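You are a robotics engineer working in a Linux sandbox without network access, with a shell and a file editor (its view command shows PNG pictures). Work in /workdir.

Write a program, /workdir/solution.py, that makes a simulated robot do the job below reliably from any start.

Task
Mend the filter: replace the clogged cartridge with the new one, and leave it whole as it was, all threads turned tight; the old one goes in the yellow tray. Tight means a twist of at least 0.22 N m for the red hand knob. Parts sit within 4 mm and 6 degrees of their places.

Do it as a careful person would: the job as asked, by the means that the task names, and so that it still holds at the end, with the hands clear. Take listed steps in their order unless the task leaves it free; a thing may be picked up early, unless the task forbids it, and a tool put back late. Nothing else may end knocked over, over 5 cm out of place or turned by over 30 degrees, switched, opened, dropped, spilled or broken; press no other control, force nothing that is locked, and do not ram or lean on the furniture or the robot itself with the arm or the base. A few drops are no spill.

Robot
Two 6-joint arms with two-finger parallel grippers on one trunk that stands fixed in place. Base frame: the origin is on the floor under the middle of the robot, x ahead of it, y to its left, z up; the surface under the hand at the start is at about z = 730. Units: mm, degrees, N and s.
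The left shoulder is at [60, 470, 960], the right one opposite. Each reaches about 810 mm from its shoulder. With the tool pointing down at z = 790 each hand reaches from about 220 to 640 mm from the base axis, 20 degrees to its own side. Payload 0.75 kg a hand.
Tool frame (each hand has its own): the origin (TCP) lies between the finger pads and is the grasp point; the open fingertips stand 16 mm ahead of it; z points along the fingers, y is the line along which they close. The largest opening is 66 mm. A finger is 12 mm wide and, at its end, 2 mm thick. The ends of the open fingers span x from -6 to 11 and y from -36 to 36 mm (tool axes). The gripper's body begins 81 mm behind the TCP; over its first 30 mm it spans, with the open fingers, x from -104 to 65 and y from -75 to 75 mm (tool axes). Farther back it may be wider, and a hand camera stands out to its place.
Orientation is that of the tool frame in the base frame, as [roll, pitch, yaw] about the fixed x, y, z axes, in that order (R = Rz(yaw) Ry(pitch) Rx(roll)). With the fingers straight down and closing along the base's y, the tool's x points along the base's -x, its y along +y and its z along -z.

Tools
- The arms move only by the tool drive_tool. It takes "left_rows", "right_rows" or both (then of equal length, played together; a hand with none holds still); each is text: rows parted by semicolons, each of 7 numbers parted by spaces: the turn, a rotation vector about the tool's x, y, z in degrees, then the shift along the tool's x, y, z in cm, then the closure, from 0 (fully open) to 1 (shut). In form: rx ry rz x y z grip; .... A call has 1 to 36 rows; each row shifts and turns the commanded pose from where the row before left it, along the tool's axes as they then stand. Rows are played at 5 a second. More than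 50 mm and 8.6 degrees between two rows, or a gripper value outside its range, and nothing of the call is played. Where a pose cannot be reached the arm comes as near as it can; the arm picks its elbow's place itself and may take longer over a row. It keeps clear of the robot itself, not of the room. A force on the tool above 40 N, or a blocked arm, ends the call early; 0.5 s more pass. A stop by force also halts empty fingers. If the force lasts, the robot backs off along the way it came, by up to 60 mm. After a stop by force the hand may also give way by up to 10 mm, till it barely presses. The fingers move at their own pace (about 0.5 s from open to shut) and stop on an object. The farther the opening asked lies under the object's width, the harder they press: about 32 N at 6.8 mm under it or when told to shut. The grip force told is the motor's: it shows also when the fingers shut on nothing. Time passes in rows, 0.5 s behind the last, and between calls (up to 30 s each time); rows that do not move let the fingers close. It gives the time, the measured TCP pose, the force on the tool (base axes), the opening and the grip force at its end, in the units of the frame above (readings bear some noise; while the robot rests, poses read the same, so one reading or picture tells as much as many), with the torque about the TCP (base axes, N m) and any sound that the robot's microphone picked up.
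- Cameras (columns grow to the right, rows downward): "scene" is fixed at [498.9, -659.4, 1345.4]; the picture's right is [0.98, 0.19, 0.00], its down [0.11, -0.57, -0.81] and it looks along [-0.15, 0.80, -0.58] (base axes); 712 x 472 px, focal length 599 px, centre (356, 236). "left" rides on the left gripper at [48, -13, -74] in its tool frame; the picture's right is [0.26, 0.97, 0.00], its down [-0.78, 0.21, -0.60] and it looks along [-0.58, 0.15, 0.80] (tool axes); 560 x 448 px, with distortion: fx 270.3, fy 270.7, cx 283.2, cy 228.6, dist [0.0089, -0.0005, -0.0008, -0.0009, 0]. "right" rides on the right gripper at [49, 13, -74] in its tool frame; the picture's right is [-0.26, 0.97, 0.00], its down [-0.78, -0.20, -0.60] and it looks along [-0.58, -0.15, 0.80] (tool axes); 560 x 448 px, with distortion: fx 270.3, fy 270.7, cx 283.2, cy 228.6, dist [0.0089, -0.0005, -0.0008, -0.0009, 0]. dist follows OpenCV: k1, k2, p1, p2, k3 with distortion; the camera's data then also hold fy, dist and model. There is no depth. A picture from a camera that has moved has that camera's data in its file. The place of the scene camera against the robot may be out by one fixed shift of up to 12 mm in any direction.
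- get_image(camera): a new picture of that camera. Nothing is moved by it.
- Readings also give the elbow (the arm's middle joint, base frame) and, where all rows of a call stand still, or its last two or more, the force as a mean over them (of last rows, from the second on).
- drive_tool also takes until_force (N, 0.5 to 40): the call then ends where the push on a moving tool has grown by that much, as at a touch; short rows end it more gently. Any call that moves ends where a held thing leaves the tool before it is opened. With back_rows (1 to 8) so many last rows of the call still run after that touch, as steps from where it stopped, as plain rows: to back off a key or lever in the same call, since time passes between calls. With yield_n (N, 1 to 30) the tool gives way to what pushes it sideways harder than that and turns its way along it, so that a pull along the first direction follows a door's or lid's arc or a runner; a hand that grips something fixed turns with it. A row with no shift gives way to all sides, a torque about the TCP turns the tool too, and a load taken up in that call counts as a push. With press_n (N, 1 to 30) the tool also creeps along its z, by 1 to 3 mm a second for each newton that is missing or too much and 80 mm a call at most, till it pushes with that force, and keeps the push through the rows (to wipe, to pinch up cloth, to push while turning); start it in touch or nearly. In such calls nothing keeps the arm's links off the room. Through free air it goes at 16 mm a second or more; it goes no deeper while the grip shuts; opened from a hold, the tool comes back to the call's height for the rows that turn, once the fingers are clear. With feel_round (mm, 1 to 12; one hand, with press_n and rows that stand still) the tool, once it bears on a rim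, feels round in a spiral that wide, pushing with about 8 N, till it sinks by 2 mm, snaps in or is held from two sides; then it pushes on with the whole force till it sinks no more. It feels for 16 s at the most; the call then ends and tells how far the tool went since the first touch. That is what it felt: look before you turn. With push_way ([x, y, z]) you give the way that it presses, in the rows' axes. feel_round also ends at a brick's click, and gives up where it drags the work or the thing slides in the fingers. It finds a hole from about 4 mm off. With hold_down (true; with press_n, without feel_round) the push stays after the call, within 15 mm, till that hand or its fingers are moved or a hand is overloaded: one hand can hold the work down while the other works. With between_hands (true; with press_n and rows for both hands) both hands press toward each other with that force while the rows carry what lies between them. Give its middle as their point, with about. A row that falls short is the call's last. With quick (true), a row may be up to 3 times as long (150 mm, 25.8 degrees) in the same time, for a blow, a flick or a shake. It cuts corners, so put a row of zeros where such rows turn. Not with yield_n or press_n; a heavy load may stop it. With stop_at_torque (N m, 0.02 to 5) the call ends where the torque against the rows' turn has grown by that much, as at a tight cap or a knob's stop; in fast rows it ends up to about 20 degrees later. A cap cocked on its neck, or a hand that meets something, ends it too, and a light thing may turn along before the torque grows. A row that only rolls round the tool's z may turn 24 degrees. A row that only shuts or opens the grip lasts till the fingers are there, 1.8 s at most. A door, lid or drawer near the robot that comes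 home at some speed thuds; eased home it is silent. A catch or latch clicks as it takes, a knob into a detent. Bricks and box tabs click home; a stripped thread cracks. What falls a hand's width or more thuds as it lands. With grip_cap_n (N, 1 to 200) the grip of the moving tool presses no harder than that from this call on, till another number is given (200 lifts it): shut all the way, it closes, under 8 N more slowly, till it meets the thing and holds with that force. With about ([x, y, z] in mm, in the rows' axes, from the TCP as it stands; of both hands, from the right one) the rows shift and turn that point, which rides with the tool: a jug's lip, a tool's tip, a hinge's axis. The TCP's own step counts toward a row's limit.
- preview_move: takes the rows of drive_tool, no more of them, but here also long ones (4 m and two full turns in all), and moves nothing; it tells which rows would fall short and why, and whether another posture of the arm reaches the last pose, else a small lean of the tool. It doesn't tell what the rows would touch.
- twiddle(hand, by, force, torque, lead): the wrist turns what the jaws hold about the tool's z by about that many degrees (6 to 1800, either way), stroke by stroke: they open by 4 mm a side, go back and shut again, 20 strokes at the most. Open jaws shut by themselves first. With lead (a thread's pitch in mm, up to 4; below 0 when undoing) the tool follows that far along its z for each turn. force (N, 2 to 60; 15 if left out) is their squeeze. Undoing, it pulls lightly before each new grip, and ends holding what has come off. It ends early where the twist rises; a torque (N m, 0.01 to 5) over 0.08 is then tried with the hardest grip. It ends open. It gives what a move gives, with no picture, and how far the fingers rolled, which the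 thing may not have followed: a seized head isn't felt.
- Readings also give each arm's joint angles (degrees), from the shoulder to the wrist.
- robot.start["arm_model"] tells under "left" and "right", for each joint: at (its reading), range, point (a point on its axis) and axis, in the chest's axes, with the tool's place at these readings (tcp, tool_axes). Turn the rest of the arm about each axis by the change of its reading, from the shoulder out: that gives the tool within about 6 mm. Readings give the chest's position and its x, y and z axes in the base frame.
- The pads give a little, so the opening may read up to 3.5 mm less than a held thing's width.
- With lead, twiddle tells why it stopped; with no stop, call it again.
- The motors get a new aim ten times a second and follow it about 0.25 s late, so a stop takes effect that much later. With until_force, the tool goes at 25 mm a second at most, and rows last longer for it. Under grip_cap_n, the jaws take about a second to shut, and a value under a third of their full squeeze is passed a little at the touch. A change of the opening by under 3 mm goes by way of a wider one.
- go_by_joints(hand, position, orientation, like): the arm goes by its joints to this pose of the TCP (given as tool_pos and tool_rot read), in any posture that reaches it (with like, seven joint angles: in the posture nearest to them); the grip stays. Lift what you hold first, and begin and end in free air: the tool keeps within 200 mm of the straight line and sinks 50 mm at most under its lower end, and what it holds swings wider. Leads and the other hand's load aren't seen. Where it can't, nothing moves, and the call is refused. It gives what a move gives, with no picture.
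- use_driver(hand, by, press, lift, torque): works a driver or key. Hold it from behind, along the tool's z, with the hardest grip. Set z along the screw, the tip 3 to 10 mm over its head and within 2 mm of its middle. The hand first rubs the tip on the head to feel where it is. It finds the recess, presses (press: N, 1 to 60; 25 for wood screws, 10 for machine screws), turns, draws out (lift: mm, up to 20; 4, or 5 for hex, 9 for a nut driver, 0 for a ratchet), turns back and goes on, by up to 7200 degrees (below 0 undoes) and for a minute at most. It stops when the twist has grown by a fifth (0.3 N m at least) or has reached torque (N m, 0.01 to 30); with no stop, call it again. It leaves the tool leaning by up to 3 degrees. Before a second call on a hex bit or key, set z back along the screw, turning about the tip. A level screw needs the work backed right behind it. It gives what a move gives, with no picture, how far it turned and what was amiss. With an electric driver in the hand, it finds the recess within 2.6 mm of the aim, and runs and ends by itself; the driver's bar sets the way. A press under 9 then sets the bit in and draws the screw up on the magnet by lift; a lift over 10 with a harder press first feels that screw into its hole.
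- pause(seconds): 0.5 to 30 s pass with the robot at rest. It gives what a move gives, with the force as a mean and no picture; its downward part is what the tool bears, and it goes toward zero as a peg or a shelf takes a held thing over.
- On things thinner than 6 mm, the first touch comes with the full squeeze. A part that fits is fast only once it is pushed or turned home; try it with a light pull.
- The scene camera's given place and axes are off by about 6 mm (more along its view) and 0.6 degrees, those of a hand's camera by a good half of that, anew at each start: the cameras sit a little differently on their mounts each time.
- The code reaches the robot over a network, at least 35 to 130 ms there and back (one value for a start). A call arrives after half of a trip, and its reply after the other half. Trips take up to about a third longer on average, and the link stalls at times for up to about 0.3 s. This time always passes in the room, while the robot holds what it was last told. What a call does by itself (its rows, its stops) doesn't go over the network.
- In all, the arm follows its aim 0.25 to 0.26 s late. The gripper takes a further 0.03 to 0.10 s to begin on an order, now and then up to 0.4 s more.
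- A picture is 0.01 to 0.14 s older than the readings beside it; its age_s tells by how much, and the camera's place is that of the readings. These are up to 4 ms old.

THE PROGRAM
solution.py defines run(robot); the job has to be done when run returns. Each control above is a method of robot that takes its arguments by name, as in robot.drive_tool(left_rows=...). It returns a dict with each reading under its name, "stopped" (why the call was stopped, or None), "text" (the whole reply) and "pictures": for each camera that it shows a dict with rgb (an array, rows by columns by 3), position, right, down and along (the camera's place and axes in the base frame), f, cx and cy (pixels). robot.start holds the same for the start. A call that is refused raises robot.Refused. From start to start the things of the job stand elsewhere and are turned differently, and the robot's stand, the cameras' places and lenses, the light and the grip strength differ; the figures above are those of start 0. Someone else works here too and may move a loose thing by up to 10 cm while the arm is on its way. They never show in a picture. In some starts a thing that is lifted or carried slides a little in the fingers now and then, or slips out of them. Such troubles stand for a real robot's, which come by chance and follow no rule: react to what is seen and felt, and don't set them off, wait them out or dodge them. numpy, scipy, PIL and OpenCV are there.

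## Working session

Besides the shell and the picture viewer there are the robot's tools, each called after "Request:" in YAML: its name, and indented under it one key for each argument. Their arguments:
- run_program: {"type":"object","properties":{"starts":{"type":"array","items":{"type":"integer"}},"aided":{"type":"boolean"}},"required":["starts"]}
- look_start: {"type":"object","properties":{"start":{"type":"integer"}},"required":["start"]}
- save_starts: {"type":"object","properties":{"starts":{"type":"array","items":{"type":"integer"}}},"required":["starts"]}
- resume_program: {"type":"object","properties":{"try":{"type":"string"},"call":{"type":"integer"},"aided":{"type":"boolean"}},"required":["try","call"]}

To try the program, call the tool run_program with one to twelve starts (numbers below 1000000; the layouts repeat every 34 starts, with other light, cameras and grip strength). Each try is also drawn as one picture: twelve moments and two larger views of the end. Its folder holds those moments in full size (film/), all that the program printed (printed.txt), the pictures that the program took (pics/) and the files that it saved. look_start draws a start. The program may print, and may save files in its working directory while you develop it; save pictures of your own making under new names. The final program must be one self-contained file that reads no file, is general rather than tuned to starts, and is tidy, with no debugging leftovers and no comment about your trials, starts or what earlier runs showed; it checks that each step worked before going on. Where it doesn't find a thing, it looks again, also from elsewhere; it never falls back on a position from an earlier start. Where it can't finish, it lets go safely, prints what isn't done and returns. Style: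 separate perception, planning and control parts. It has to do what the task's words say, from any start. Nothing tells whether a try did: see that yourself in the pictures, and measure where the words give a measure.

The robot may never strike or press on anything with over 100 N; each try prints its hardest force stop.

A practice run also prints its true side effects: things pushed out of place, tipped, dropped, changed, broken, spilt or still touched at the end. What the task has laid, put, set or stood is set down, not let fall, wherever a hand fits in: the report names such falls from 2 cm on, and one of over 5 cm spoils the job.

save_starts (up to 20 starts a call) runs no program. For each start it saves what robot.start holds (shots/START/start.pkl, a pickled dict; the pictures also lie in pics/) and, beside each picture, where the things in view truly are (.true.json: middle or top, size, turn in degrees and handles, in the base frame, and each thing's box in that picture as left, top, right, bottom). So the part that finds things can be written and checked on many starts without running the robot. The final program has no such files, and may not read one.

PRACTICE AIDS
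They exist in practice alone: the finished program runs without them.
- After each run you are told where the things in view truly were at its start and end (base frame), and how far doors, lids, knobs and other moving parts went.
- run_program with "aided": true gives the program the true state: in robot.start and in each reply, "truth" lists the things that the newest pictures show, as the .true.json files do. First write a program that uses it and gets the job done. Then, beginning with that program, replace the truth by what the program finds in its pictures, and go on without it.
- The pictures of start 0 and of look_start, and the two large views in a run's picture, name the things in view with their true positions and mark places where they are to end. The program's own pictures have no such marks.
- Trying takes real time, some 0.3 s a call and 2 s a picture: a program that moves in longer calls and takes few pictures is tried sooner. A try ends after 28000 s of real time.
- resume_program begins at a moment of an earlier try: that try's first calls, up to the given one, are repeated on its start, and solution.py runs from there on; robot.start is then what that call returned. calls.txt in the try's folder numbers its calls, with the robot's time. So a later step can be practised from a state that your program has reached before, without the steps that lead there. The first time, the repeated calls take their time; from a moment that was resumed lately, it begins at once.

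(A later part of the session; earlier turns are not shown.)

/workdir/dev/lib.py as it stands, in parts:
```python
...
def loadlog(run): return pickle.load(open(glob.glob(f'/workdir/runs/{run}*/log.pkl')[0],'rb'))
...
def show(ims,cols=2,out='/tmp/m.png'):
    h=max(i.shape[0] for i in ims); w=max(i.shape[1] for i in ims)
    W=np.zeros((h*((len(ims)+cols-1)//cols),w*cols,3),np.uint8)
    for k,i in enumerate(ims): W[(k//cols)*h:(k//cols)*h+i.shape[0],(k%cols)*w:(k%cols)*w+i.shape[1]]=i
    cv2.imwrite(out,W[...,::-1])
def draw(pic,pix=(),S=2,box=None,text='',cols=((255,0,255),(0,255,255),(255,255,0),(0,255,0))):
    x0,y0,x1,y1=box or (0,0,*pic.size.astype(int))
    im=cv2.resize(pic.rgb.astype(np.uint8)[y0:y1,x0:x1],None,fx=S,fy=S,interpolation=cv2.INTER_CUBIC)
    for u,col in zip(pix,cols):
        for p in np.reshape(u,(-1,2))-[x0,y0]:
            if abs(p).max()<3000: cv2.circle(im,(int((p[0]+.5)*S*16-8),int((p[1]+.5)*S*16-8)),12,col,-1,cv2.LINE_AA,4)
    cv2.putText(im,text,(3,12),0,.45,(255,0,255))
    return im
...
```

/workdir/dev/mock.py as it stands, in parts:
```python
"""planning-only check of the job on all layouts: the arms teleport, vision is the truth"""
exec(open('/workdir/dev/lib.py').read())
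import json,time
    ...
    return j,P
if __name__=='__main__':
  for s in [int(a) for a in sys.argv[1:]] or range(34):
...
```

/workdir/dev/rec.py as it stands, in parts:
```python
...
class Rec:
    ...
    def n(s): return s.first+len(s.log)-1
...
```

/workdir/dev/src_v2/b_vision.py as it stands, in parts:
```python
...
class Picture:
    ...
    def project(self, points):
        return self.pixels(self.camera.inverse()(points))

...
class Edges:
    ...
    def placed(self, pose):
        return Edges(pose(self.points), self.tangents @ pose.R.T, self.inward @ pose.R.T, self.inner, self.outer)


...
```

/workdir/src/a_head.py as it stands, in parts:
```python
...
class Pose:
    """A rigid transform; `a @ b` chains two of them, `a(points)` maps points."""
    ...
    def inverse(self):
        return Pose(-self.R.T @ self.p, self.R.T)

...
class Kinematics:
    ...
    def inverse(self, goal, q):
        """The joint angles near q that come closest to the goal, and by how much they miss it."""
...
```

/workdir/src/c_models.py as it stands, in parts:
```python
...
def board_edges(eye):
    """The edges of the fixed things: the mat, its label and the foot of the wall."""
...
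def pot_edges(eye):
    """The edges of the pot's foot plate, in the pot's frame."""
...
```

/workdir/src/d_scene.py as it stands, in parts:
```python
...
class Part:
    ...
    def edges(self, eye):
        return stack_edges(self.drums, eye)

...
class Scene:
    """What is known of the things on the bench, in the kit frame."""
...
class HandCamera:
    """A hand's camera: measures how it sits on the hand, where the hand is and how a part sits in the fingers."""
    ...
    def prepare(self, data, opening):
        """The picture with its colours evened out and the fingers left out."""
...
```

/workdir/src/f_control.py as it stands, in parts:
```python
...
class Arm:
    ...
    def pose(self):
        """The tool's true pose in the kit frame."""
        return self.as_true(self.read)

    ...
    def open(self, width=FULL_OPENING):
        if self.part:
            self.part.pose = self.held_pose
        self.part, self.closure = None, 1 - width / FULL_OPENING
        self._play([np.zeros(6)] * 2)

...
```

```bash
cd /workdir; cut -c1-230 runs/008_start33/trace.txt | head -150
```

```text
0 == find_kit
0   look l 1 b87/140 pl61/66 err[  2.3  -2.2   0.4 -19.2 -11.4  -0.6] pot[-0.2 -0.2] y-0.1 T(0 0 813 y-90 t0) 
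0   look r 1 b211/222 pl43/43 err[  1.   -0.4   2.4 -22.6  -6.1  -1.4] pot[-0.4 -0.1] y-0.0 T(0 0 813 y-90 t0) 
0   tray True [  0. 245. 742.] y0 T(0 245 757 y-90 t0)
0   find new cartridge True [  49.6 -203.9  784.4] tilt0 y0 T(50 -204 784 y-153 t0)
0 == put_aside knob
0 == fetch knob left
0 == pick left knob 
0 == park right
1 r t6.2 r17 p[-122.5 -570.  1034.1] q[ 10.7 -22.  116.8   0.2  84.4 -26.9] F[-0.5 -0.8  0.2] Tz0.00 w66.1 tilt[1.1 1.4]  
2 l t7.2 r2 p[ -84.4  191.7 1071.5] q[ 24.8 -10.3  99.1   0.   91.7  24.7] F[ 0.5 -0.4  0.9] Tz0.01 w66.1 tilt[1.7 2.5]  
3 l t10.4 r13 p[ -0.5   0.9 928.2] q[40.4 26.9 77.1  2.9 76.3 39.3] F[-4.1  3.2 -2. ] Tz0.02 w66.1 tilt[0.3 0.3]  
4   look l 1 b39/59 pl38/38 err[ 0.6 -2.2 -0.8  1.1 -2.5  0.1] pot[-0.5 -0.1] y-0.4 T(0 0 813 y-90 t0) 
4   find knob True [ -0.6   1.5 885.4] tilt0 y0 T(0 0 885 y-90 t0)
5 l t12.7 r8 p[ -0.1   2.6 892.7] q[40.5 29.7 79.6  2.  72.  40.6] F[-2.5  1.7 -1. ] Tz0.00 w66.1 tilt[ 0. -0.]  
6   look l 0 b28/35 pl30/30 err[ 0.6 -2.2 -0.8  1.1 -2.5  0.1] pot[-0.5 -0.1] y-0.4 T(0 0 813 y-90 t0) 
6   find knob True [ -0.8   2.3 885.9] tilt0 y0 T(0 0 885 y-90 t0)
7 l t14.2 r3 p[ -0.2   2.2 892.8] q[40.5 29.7 79.5  2.  72.1 40.7] F[-0.4  1.  -0.2] Tz0.02 w36.8 tilt[ 0. -0.]  
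7 == unscrew left
7 == regrip left -168.0
8 l t15.3 r2 p[ -0.1   2.3 892.9] q[40.6 29.7 79.6  2.  72.  40.7] F[ 1.1  0.1 -1. ] Tz-0.01 w51.9 tilt[ 0.1 -0. ]  
9 l t17.7 r9 p[ -0.3   2.2 893.2] q[  40.6   29.6   79.6    2.    72.  -138.8] F[-2.2  1.2 -0.3] Tz-0.02 w51.9 tilt[ 0.  -0.1]  
10   look l 0 b16/16 pl30/30 err[ 0.6 -2.2 -0.8  1.1 -2.5  0.1] pot[-0.5 -0.1] y-0.4 T(0 0 813 y-90 t0) 
10   find knob True [ -0.7   1.9 884.3] tilt0 y-0 T(0 0 885 y-90 t0)
11 l t19.2 r3 p[ -0.3   2.1 893.4] q[  40.6   29.7   79.5    1.9   72.2 -138.8] F[-0.1  0.5  0.3] Tz0.02 w36.8 tilt[0. 0.]  
12 l t22.8 r15 p[ -0.3   2.2 894.3] q[ 40.6  29.7  79.3   2.   72.4 164.9] F[-0.2  1.9  1.4] Tz0.06 w36.8 held[ -0.6   2.6 873.2][ 0.1 -0.1]  
12 == regrip left -168.0
13 l t23.9 r2 p[ -0.2   1.7 894.3] q[ 40.6  29.7  79.3   1.9  72.3 165.2] F[-1.2  1.6  1.1] Tz0.01 w51.9 tilt[0.1 0. ]  
14 l t27.7 r16 p[  0.3   0.4 894.8] q[  40.7   29.7   79.2    2.    72.1 -159.7] F[ 0.4 -0.9 -0.2] Tz-0.01 w51.9 tilt[ 0.2 -0.2]  
15   look l 0 b21/21 pl35/37 err[ 0.6 -2.2 -0.8  1.1 -2.5  0.1] pot[-0.5 -0.1] y-0.4 T(0 0 813 y-90 t0) 
15   find knob True [  0.9   1.7 887. ] tilt0 y87 T(0 0 886 y-146 t0)
16 l t29.2 r4 p[  1.    2.3 894.8] q[  40.7   29.7   79.1    1.4   72.3 -159.9] F[ 1.7 -1.5  0.7] Tz0.01 w51.9 tilt[0.5 0.4]  
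17 l t30.6 r3 p[  0.7   1.8 894.9] q[  40.7   29.7   79.2    1.6   72.3 -159.9] F[ 0.7 -1.9  0.1] Tz0.00 w36.8 tilt[0.4 0.2]  
18 l t34.3 r16 p[  0.4   1.4 895.4] q[ 40.8  29.7  79.1   1.5  72.5 164.5] F[ 1.1 -0.8 -0.8] Tz0.09 w36.8 held[  0.6   1.4 875.5][-0.2 -0.5]  
18 == regrip left -168.0
19 l t35.3 r2 p[  0.4   1.4 895.3] q[ 40.7  29.6  79.1   1.6  72.3 164.6] F[1.1 0.  1.1] Tz0.01 w51.9 tilt[0.3 0.1]  
20 l t39.1 r16 p[  0.8   1.7 895.3] q[  40.7   29.6   79.1    1.6   72.3 -159.1] F[ 1.7 -2.1  1. ] Tz0.02 w51.9 tilt[0.4 0.2]  
21   look l 0 b19/21 pl35/37 err[ 0.6 -2.2 -0.8  1.1 -2.5  0.1] pot[-0.5 -0.1] y-0.4 T(0 0 813 y-90 t0) 
21   find knob True [ -0.9   2.  886.7] tilt0 y123 T(0 0 887 y177 t0)
22 l t40.6 r4 p[ -0.2   1.2 894.9] q[  40.6   29.6   79.2    2.    72.3 -160.8] F[ 1.2 -1.4  0.4] Tz0.03 w51.9 tilt[ 0.  -0.1]  
23 l t42.0 r3 p[  0.5   1.8 895.1] q[  40.6   29.6   79.2    1.9   72.3 -160.8] F[-2.3  3.5  0.2] Tz0.01 w36.8 tilt[ 0.2 -0. ]  
24 l t45.8 r16 p[  0.3   1.7 895.5] q[ 40.5  29.6  79.1   2.1  72.4 164.8] F[0.  1.1 0.3] Tz0.07 w36.8 held[ -0.5   2.8 875.1][ 0.1 -0. ]  
24 == regrip left -168.0
25 l t47.0 r2 p[  0.5   0.9 895.7] q[ 40.6  29.6  79.1   2.   72.2 164.9] F[ 3.4 -2.1  0.3] Tz-0.00 w51.9 tilt[ 0.2 -0.2]  
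26 l t50.7 r16 p[ -0.2   1.  895.4] q[  40.7   29.6   79.3    1.9   72.3 -158.7] F[ 2.5 -0.5 -0.7] Tz0.00 w51.9 tilt[ 0.2 -0.1]  
27   look l 0 b20/20 pl34/36 err[ 0.6 -2.2 -0.8  1.1 -2.5  0.1] pot[-0.5 -0.1] y-0.4 T(0 0 813 y-90 t0) 
27   find knob True [ -0.6   1.7 888.1] tilt0 y88 T(0 0 888 y142 t0)
28 l t52.2 r3 p[  0.3   1.9 895.3] q[  40.6   29.6   79.2    1.8   72.4 -158.8] F[-2.2  2.4 -0.2] Tz-0.04 w36.8 tilt[0.1 0. ]  
29 l t56.0 r16 p[  0.4   1.8 895.9] q[ 40.6  29.6  79.1   2.   72.5 165. ] F[ 2.5 -0.5  3.3] Tz0.05 w36.8 held[  0.    2.5 876.7][-0. -0.]  
29 == regrip left -168.0
30 l t57.1 r2 p[  0.    1.5 895.9] q[ 40.6  29.5  79.3   2.   72.3 165. ] F[ 0.9 -0.1  1.1] Tz0.02 w51.9 tilt[ 0.2 -0.1]  
31 l t60.9 r16 p[ -0.1   1.3 895.6] q[  40.7   29.5   79.3    1.9   72.3 -159.1] F[ 1.  -0.5  0.1] Tz-0.03 w51.9 tilt[ 0.2 -0.1]  
32   look l 0 b19/20 pl36/37 err[ 0.6 -2.2 -0.8  1.1 -2.5  0.1] pot[-0.5 -0.1] y-0.4 T(0 0 813 y-90 t0) 
32   find knob True [ -0.7   2.  888.8] tilt0 y123 T(0 0 889 y105 t0)
33 l t62.4 r4 p[ -1.8   2.1 896. ] q[  40.7   29.5   79.3    1.9   72.8 -160.5] F[-0.5  0.3 -0.7] Tz0.02 w51.9 tilt[-0.2  0.2]  
34 l t63.8 r3 p[ -1.5   2.4 896. ] q[  40.7   29.4   79.4    1.8   72.7 -160.6] F[-0.2  1.2  0.1] Tz0.02 w36.8 tilt[-0.   0.3]  
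35 l t67.5 r16 p[ -0.6   3.  896.8] q[ 40.5  29.4  79.2   2.   72.9 164.7] F[0.2 0.8 5.9] Tz0.06 w36.8 held[ -0.1   2.3 877.6][ 0.1 -0. ]  
35 == regrip left -168.0
36 l t69.6 r2 p[ -0.8   2.9 896.8] q[ 40.5  29.4  79.2   2.1  72.9 164.7] F[ 1.5 -1.   1. ] Tz-0.01 w51.9 tilt[-0.2  0.1]  
37 l t73.3 r16 p[ -1.    1.1 896.6] q[  40.7   29.4   79.3    2.    72.4 -159. ] F[ 0.  -1.1 -0.3] Tz-0.02 w51.9 tilt[ 0.1 -0.2]  
38   look l 0 b19/21 pl35/36 err[ 0.6 -2.2 -0.8  1.1 -2.5  0.1] pot[-0.5 -0.1] y-0.4 T(0 0 813 y-90 t0) 
38   find knob True [ -0.3   1.6 890.7] tilt0 y88 T(0 0 891 y70 t0)
39 l t74.8 r4 p[ -0.2   0.2 899.6] q[  40.7   29.4   78.7    2.    73.  -159.3] F[ 2.  -0.6  1. ] Tz0.02 w51.9 tilt[ 0.2 -0.2]  
40 l t76.2 r4 p[ -0.7   1.4 899.5] q[  40.7   29.4   78.7    1.8   73.4 -159.3] F[-3.7  2.6 -2. ] Tz-0.03 w51.9 tilt[-0.   0.2]  
41 l t77.6 r3 p[ -0.3   1.9 899.5] q[  40.7   29.4   78.7    1.7   73.3 -159.3] F[ 2.5 -2.3  2.4] Tz0.03 w36.8 tilt[0.1 0.3]  
42 l t81.3 r16 p[  0.    1.9 900. ] q[ 40.6  29.4  78.6   1.9  73.4 164.3] F[ 2.8 -2.   4. ] Tz0.08 w36.8 held[  0.1   1.9 879.2][ 0.  -0.1]  
42 == comes_free left
43 l t82.7 r4 p[ -0.1   1.8 900. ] q[ 40.6  29.3  78.8   1.8  73.2 165. ] F[ 2.5 -1.4 -7.8] Tz0.08 w36.8 held[  0.    1.8 879.2][-0.1 -0.1]  
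44 l t83.5 r1 p[  0.    1.8 900. ] q[ 40.6  29.3  78.7   1.8  73.2 164.9] F[ 3.1 -0.3  3.3] Tz0.03 w36.8 held[  0.1   1.8 879.2][-0.1 -0.1]  
44 == regrip left -168.0
45 l t85.5 r2 p[ -0.1   1.7 899.9] q[ 40.6  29.3  78.8   1.9  73.1 164.9] F[ 1.7 -0.9  0.6] Tz0.02 w51.9 tilt[ 0.1 -0. ]  
46 l t89.2 r16 p[  0.7   1.7 900.7] q[  40.6   29.2   78.7    1.8   73.  -158.9] F[ 2.4 -1.4  0.9] Tz0.00 w51.9 tilt[ 0.3 -0. ]  
47   look l 0 b21/21 pl36/37 err[ 0.6 -2.2 -0.8  1.1 -2.5  0.1] pot[-0.5 -0.1] y-0.4 T(0 0 813 y-90 t0) 
47   find knob True [ -0.8   2.  891.2] tilt0 y123 T(0 0 892 y34 t0)
48 l t90.7 r4 p[  0.4   1.6 900.5] q[  40.6   29.2   78.8    1.8   73.  -158.8] F[ 1.3 -2.4  0. ] Tz0.00 w51.9 tilt[ 0.3 -0. ]  
49 l t92.1 r4 p[ -0.6   1.4 900.4] q[  40.7   29.2   78.9    1.9   73.1 -158.9] F[-0.1 -0.1 -1. ] Tz-0.00 w51.9 tilt[ 0.1 -0.1]  
50 l t93.6 r3 p[ -0.4   2.1 900.4] q[  40.6   29.2   78.9    2.    73.2 -159. ] F[ 2.7 -2.   1.6] Tz-0.01 w36.8 tilt[ 0. -0.]  
51 l t97.4 r16 p[  0.1   2.1 901.1] q[ 40.6  29.2  78.8   1.8  73.2 164.9] F[0.3 0.  1.7] Tz0.02 w36.8 held[ -0.    2.4 879.9][-0.2 -0. ]  
51 == comes_free left
52 l t98.8 r4 p[  0.1   1.5 905.7] q[ 40.6  28.6  78.8   1.9  73.2 164.9] F[ 4.7 -3.6 -2. ] Tz0.03 w36.8 held[  0.1   1.7 884.5][-0.5  0.3]  
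52 == lift_off left
53 l t100.0 r3 p[ -1.1   2.2 917.2] q[ 40.7  27.9  77.7   1.9  75.4 165. ] F[-0.4  0.8 -4.3] Tz-0.02 w36.8 held[ -1.2   2.5 896. ][-0.3  0.2]  
53 == set_down left [-50. 120. 742.]
54 l t104.9 r15 p[-48.5 119.9 799.2] q[ 31.6  22.1 114.3   2.5  45.2 151.6] F[ 1.6 -0.5 -0.1] Tz0.03 w36.8 held[-48.7 120.2 778. ][0.  0.1]  
55   look l 1 b53/58 pl8/11 err[-0.1 -2.1 -0.6 -1.  -2.1 -2.1] pot[-0.5 -0.1] y-0.4 T(0 0 813 y-90 t0) hold[ 0.9 -0.1  0.2] lean1.1,0.3 mid[-50.2 119.7 788.8] T(-49 117 790 y-6 t0)
56 l t107.0 r11 p[-51.3 120.8 768.8] q[ 31.5  25.7 115.6   2.9  39.5 175.3] F[ 1.5 -1.5  1.8] Tz0.04 w36.8 held[-50.7 120.2 748.6][0.3 0.4]  left hand out of reach, approached as far as the arm can: row 6 (row 6: joint 6 at its en
56 == release left
57 l t108.2 r2 p[-51.8 121.4 767.5] q[ 31.5  25.9 115.6   2.9  39.5 175.6] F[-0.2  0.2  2.1] Tz0.03 w65.8 tilt[ 0.3 -1.1]  
58 l t110.3 r8 p[-52.9 120.  818. ] q[ 31.1  18.8 114.4   4.2  48.  162.3] F[-0.2  1.  -1. ] Tz-0.01 w65.8 tilt[-0.5 -2.1]  
59   look l 1 b71/71 pl20/20 err[ 0.9 -2.4 -1.3 -0.3 -3.3  0. ] pot[-0.  -0.3] y0.1 T(0 0 813 y-90 t0) 
59   find knob True [-50.7 118.  753.6] tilt0 y108 T(-50 117 754 y18 t0)
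59 == put_aside hood
59 == fetch hood left
59 == pick left hood 
59 == park right
60 l t111.5 r2 p[-52.1 118.8 820.1] q[ 31.1  18.8 114.4   4.2  48.  162.3] F[-1.1  0.5 -0.7] Tz-0.02 w65.8 tilt[-0.2 -1.2]  
61 l t114.8 r14 p[-21.2  -7.5 904. ] q[ 40.2  21.   92.5  10.1  57.7 151. ] F[ 1.6 -1.6  0.8] Tz-0.01 w65.8 tilt[  3.5 -11.5]  
62   look l 1 b140/154 pl10/10 err[ 1.  -2.  -0.7 -0.8 -3.8 -1.4] pot[-0.  -0.3] y0.1 T(0 0 813 y-90 t0) 
62   find hood True [ -0.4  -0.4 836.2] tilt0 y120 T(0 0 834 y-90 t0)
63 l t117.4 r9 p[ -6.3  -4.6 872.6] q[ 39.2  24.5  93.3   9.1  52.4 153.3] F[ 4.2 -3.7 -0.2] Tz0.01 w65.8 tilt[  5.1 -11. ]  
64   look l 1 b85/98 pl9/9 err[ 0.9 -1.8 -0.9 -0.7 -4.2 -1.2] pot[-0.  -0.3] y0.1 T(0 0 813 y-90 t0) 
64   find hood True [  0.5   0.  835.6] tilt0 y120 T(0 0 834 y-90 t0)
65 l t118.9 r4 p[ -3.2  -1.6 872.2] q[ 38.9  24.5  93.2   8.3  52.3 154.9] F[-1.1  0.1 -0.7] Tz0.02 w65.8 tilt[  5.4 -10.6]  
66 l t120.3 r4 p[ -1.2  -0.2 873.3] q[ 38.7  24.4  93.2   8.1  52.3 155.2] F[-0.3 -0.3 -1.1] Tz0.00 w65.8 tilt[  5.6 -10.6]  
67 l t121.7 r4 p[  0.8  -1.2 873.7] q[ 38.7  24.5  93.    7.9  51.9 155.4] F[ 3.8 -2.1 -0.6] Tz0.03 w65.8 tilt[  6.1 -10.8]  
68 l t123.1 r4 p[  0.   -1.  873.9] q[ 38.7  24.4  93.1   8.   52.  155.1] F[-2.5  1.1 -1.7] Tz0.02 w65.8 tilt[  5.9 -10.7]  
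69 l t124.4 r3 p[  0.3  -1.  874.2] q[ 38.7  24.4  93.    7.9  52.1 155.1] F[-1.2  0.5 -0.1] Tz0.04 w38.3 tilt[  6.  -10.7]  
69 == lift_off left
70 l t127.4 r12 p[  5.2  -0.1 974.6] q[ 38.4  18.7  81.7   6.3  68.9 158.3] F[-0.1 -0.1 -4.5] Tz-0.01 w38.3 held[  4.9   0.8 897.5][-0.1 -0.1]  
70 == set_down left [ -80. -150.  742.]
71 l t131.2 r16 p[-108.4 -137.4  849. ] q[ 59.3  32.3  84.9   5.4  50.5 166.5] F[ 1.5 -3.  -1.2] Tz0.01 w38.3 held[-108.3 -137.   771.9][-0.2  0.3]  
72   look l 0 b25/26 pl15/15 err[ 0.9 -1.8 -0.9 -0.7 -4.2 -1.2] pot[-0.  -0.3] y0.1 T(0 0 813 y-90 t0) hold[-1.4 -0.2  0.9] lean12.1,0.2 mid[-108.2 -136.6  810.3] T(-110 -139 811 y-101 t1)
73 l t133.9 r10 p[ -90.5 -146.5  818.7] q[ 58.1  38.2  80.6   5.6  49.2 165.7] F[-8.5 11.9 10.6] Tz0.00 w38.3 held[ -90.  -145.8  741.5][-0.5  0.3]  
73 == release left
74 l t136.3 r2 p[ -90.9 -146.5  818.7] q[ 58.2  38.2  80.6   5.4  49.3 165.8] F[-1.6  1.6  0.2] Tz0.04 w66.1 tilt[  4.4 -11.5]  
75 l t138.3 r7 p[ -90.2 -137.8  852.9] q[ 57.7  33.5  82.    4.8  52.  167.1] F[-0.7  1.7 -0.9] Tz-0.05 w66.1 tilt[  5.1 -11.8]  
76   look l 1 b97/112 pl10/10 err[ 0.1 -1.9 -0.8 -2.2 -6.  -0.6] pot[-0.  -0.3] y0.1 T(0 0 813 y-90 t0) 
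76   find hood True [ -93.2 -147.4  781.2] tilt0 y110 T(-93 -148 780 y-100 t0)
76 == discard_old
76 == fetch old cartridge left
76 == pick left old cartridge 
76 == park right
77 l t139.4 r2 p[ -91.6 -139.6  853.6] q[ 57.8  33.5  82.    4.7  52.  167.2] F[ 0.3 -0.7 -0.8] Tz-0.03 w66.1 tilt[  5.3 -12.5]  
78 l t143.6 r18 p[ 24.5  -8.8 874.7] q[ 38.6  29.1  84.7   3.9  56.7 167.7] F[ 1.8 -1.9 -0.1] Tz-0.02 w66.1 tilt[ 7.1 -8.4]  
79   look l 1 b65/74 pl36/38 err[ 0.9 -2.1 -0.8 -0.6 -5.2  0. ] pot[-0.  -0.4] y0.1 T(0 0 813 y-90 t0) 
79   find old cartridge False [ -0.   -0.4 804.5] tilt0 y130 T(0 0 804 y-90 t0)
79 == search old cartridge
79 == park right
80 l t148.9 r23 p[ -85.7  -10.1 1028.3] q[50.  13.7 78.1 -0.5 88.6 51.7] F[ 2.  -2.4  1.2] Tz0.04 w66.1 tilt[2.2 1.5]  
81   look l 1 b175/207 pl57/64 err[ 0.8 -2.7  0.2  1.  -4.7 -0.3] pot[-0.1 -0.3] y0.1 T(0 0 813 y-90 t0) 
81   find old cartridge True [ 105.1 -250.3  774.4] tilt79 y150 T(0 0 804 y-90 t0)
81 == pass_on old cartridge left
81 Traceback (most recent call last):
  File "solution.py", line 1496, in run
    try: do_steps(job)
         ~~~~~~~~^^^^^
  File "solution.py", line 1493, in do_steps
    step(); checkpoint(job,name)
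    ~~~~^^
  File "solution.py", line 1454, in g
    try: r=f(self,*a,**k)
           ~^^^^^^^^^^^^^
  File "solution.py", line 1388, in discard_old
    self.fetch(old, left)
    ~~~~~~~~~~^^^^^^^^^^^
  File "solution.py", line 1454, in g
    try: r=f(self,*a,**k)
           ~^^^^^^^^^^^^^
  File "solution.py", line 1312, in fetch
    self.pass_on(part, arm)
```

```bash
cd /workdir; cat > dev/vl.py <<'E'
"""view logged looks with the model drawn in: vl.py run cols scale n1 n2 ..."""
exec(open('/workdir/dev/lib.py').read())
def P_(d): return d and Pose(d['p'],d['R'])
def looks(run): return {l['n']:l for l in loadlog(run)[1] if l['n'] or l['side']=='left'}
def pic_of(l,hold=True):
    cam=HandCamera(P_(l['mount'])); cam.gain=l['gain']; cam.finger_count=999
    p=cam.prepare(l['data'],l['width']); p.camera=P_(l['tool'])@cam.mount; sc=Scene(); sc.pot=P_(l['pot'])
    for part in sc.parts: part.pose=P_(l['parts'][part.name])
    held=next((q for q in sc.parts if q.name==l['part']),None)
    if held: held.pose=P_(l['tool'])@P_(l['hold'])
    return p,sc,cam,held
def overlay(l,S=1,plain=False,box=None):
    p,sc,cam,held=pic_of(l); eye=p.camera.p
    e=board_edges(eye)+pot_edges(sc.pot.inverse()(eye)).placed(sc.pot); vis=lambda pts: p.project(pts[p.camera.inverse()(pts)[:,2]>10])
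    parts=[q.edges(q.pose.inverse()(eye)).placed(q.pose).points for q in sc.parts if q.pose is not None]
    return draw(p,[] if plain else [vis(e.points),vis(np.vstack(parts))],S=S,text=f"{l['n']} {l['side']} {l['part']}",box=box)
if __name__=='__main__':
    L=looks(sys.argv[1]); show([overlay(L[abs(int(n))],float(sys.argv[3]),n.startswith('-')) for n in sys.argv[4:]],int(sys.argv[2]))
E
python3 dev/vl.py 008 3 1.1 4 15 55 64 72 -79 76 81 -72
```

```text
(no output)
```

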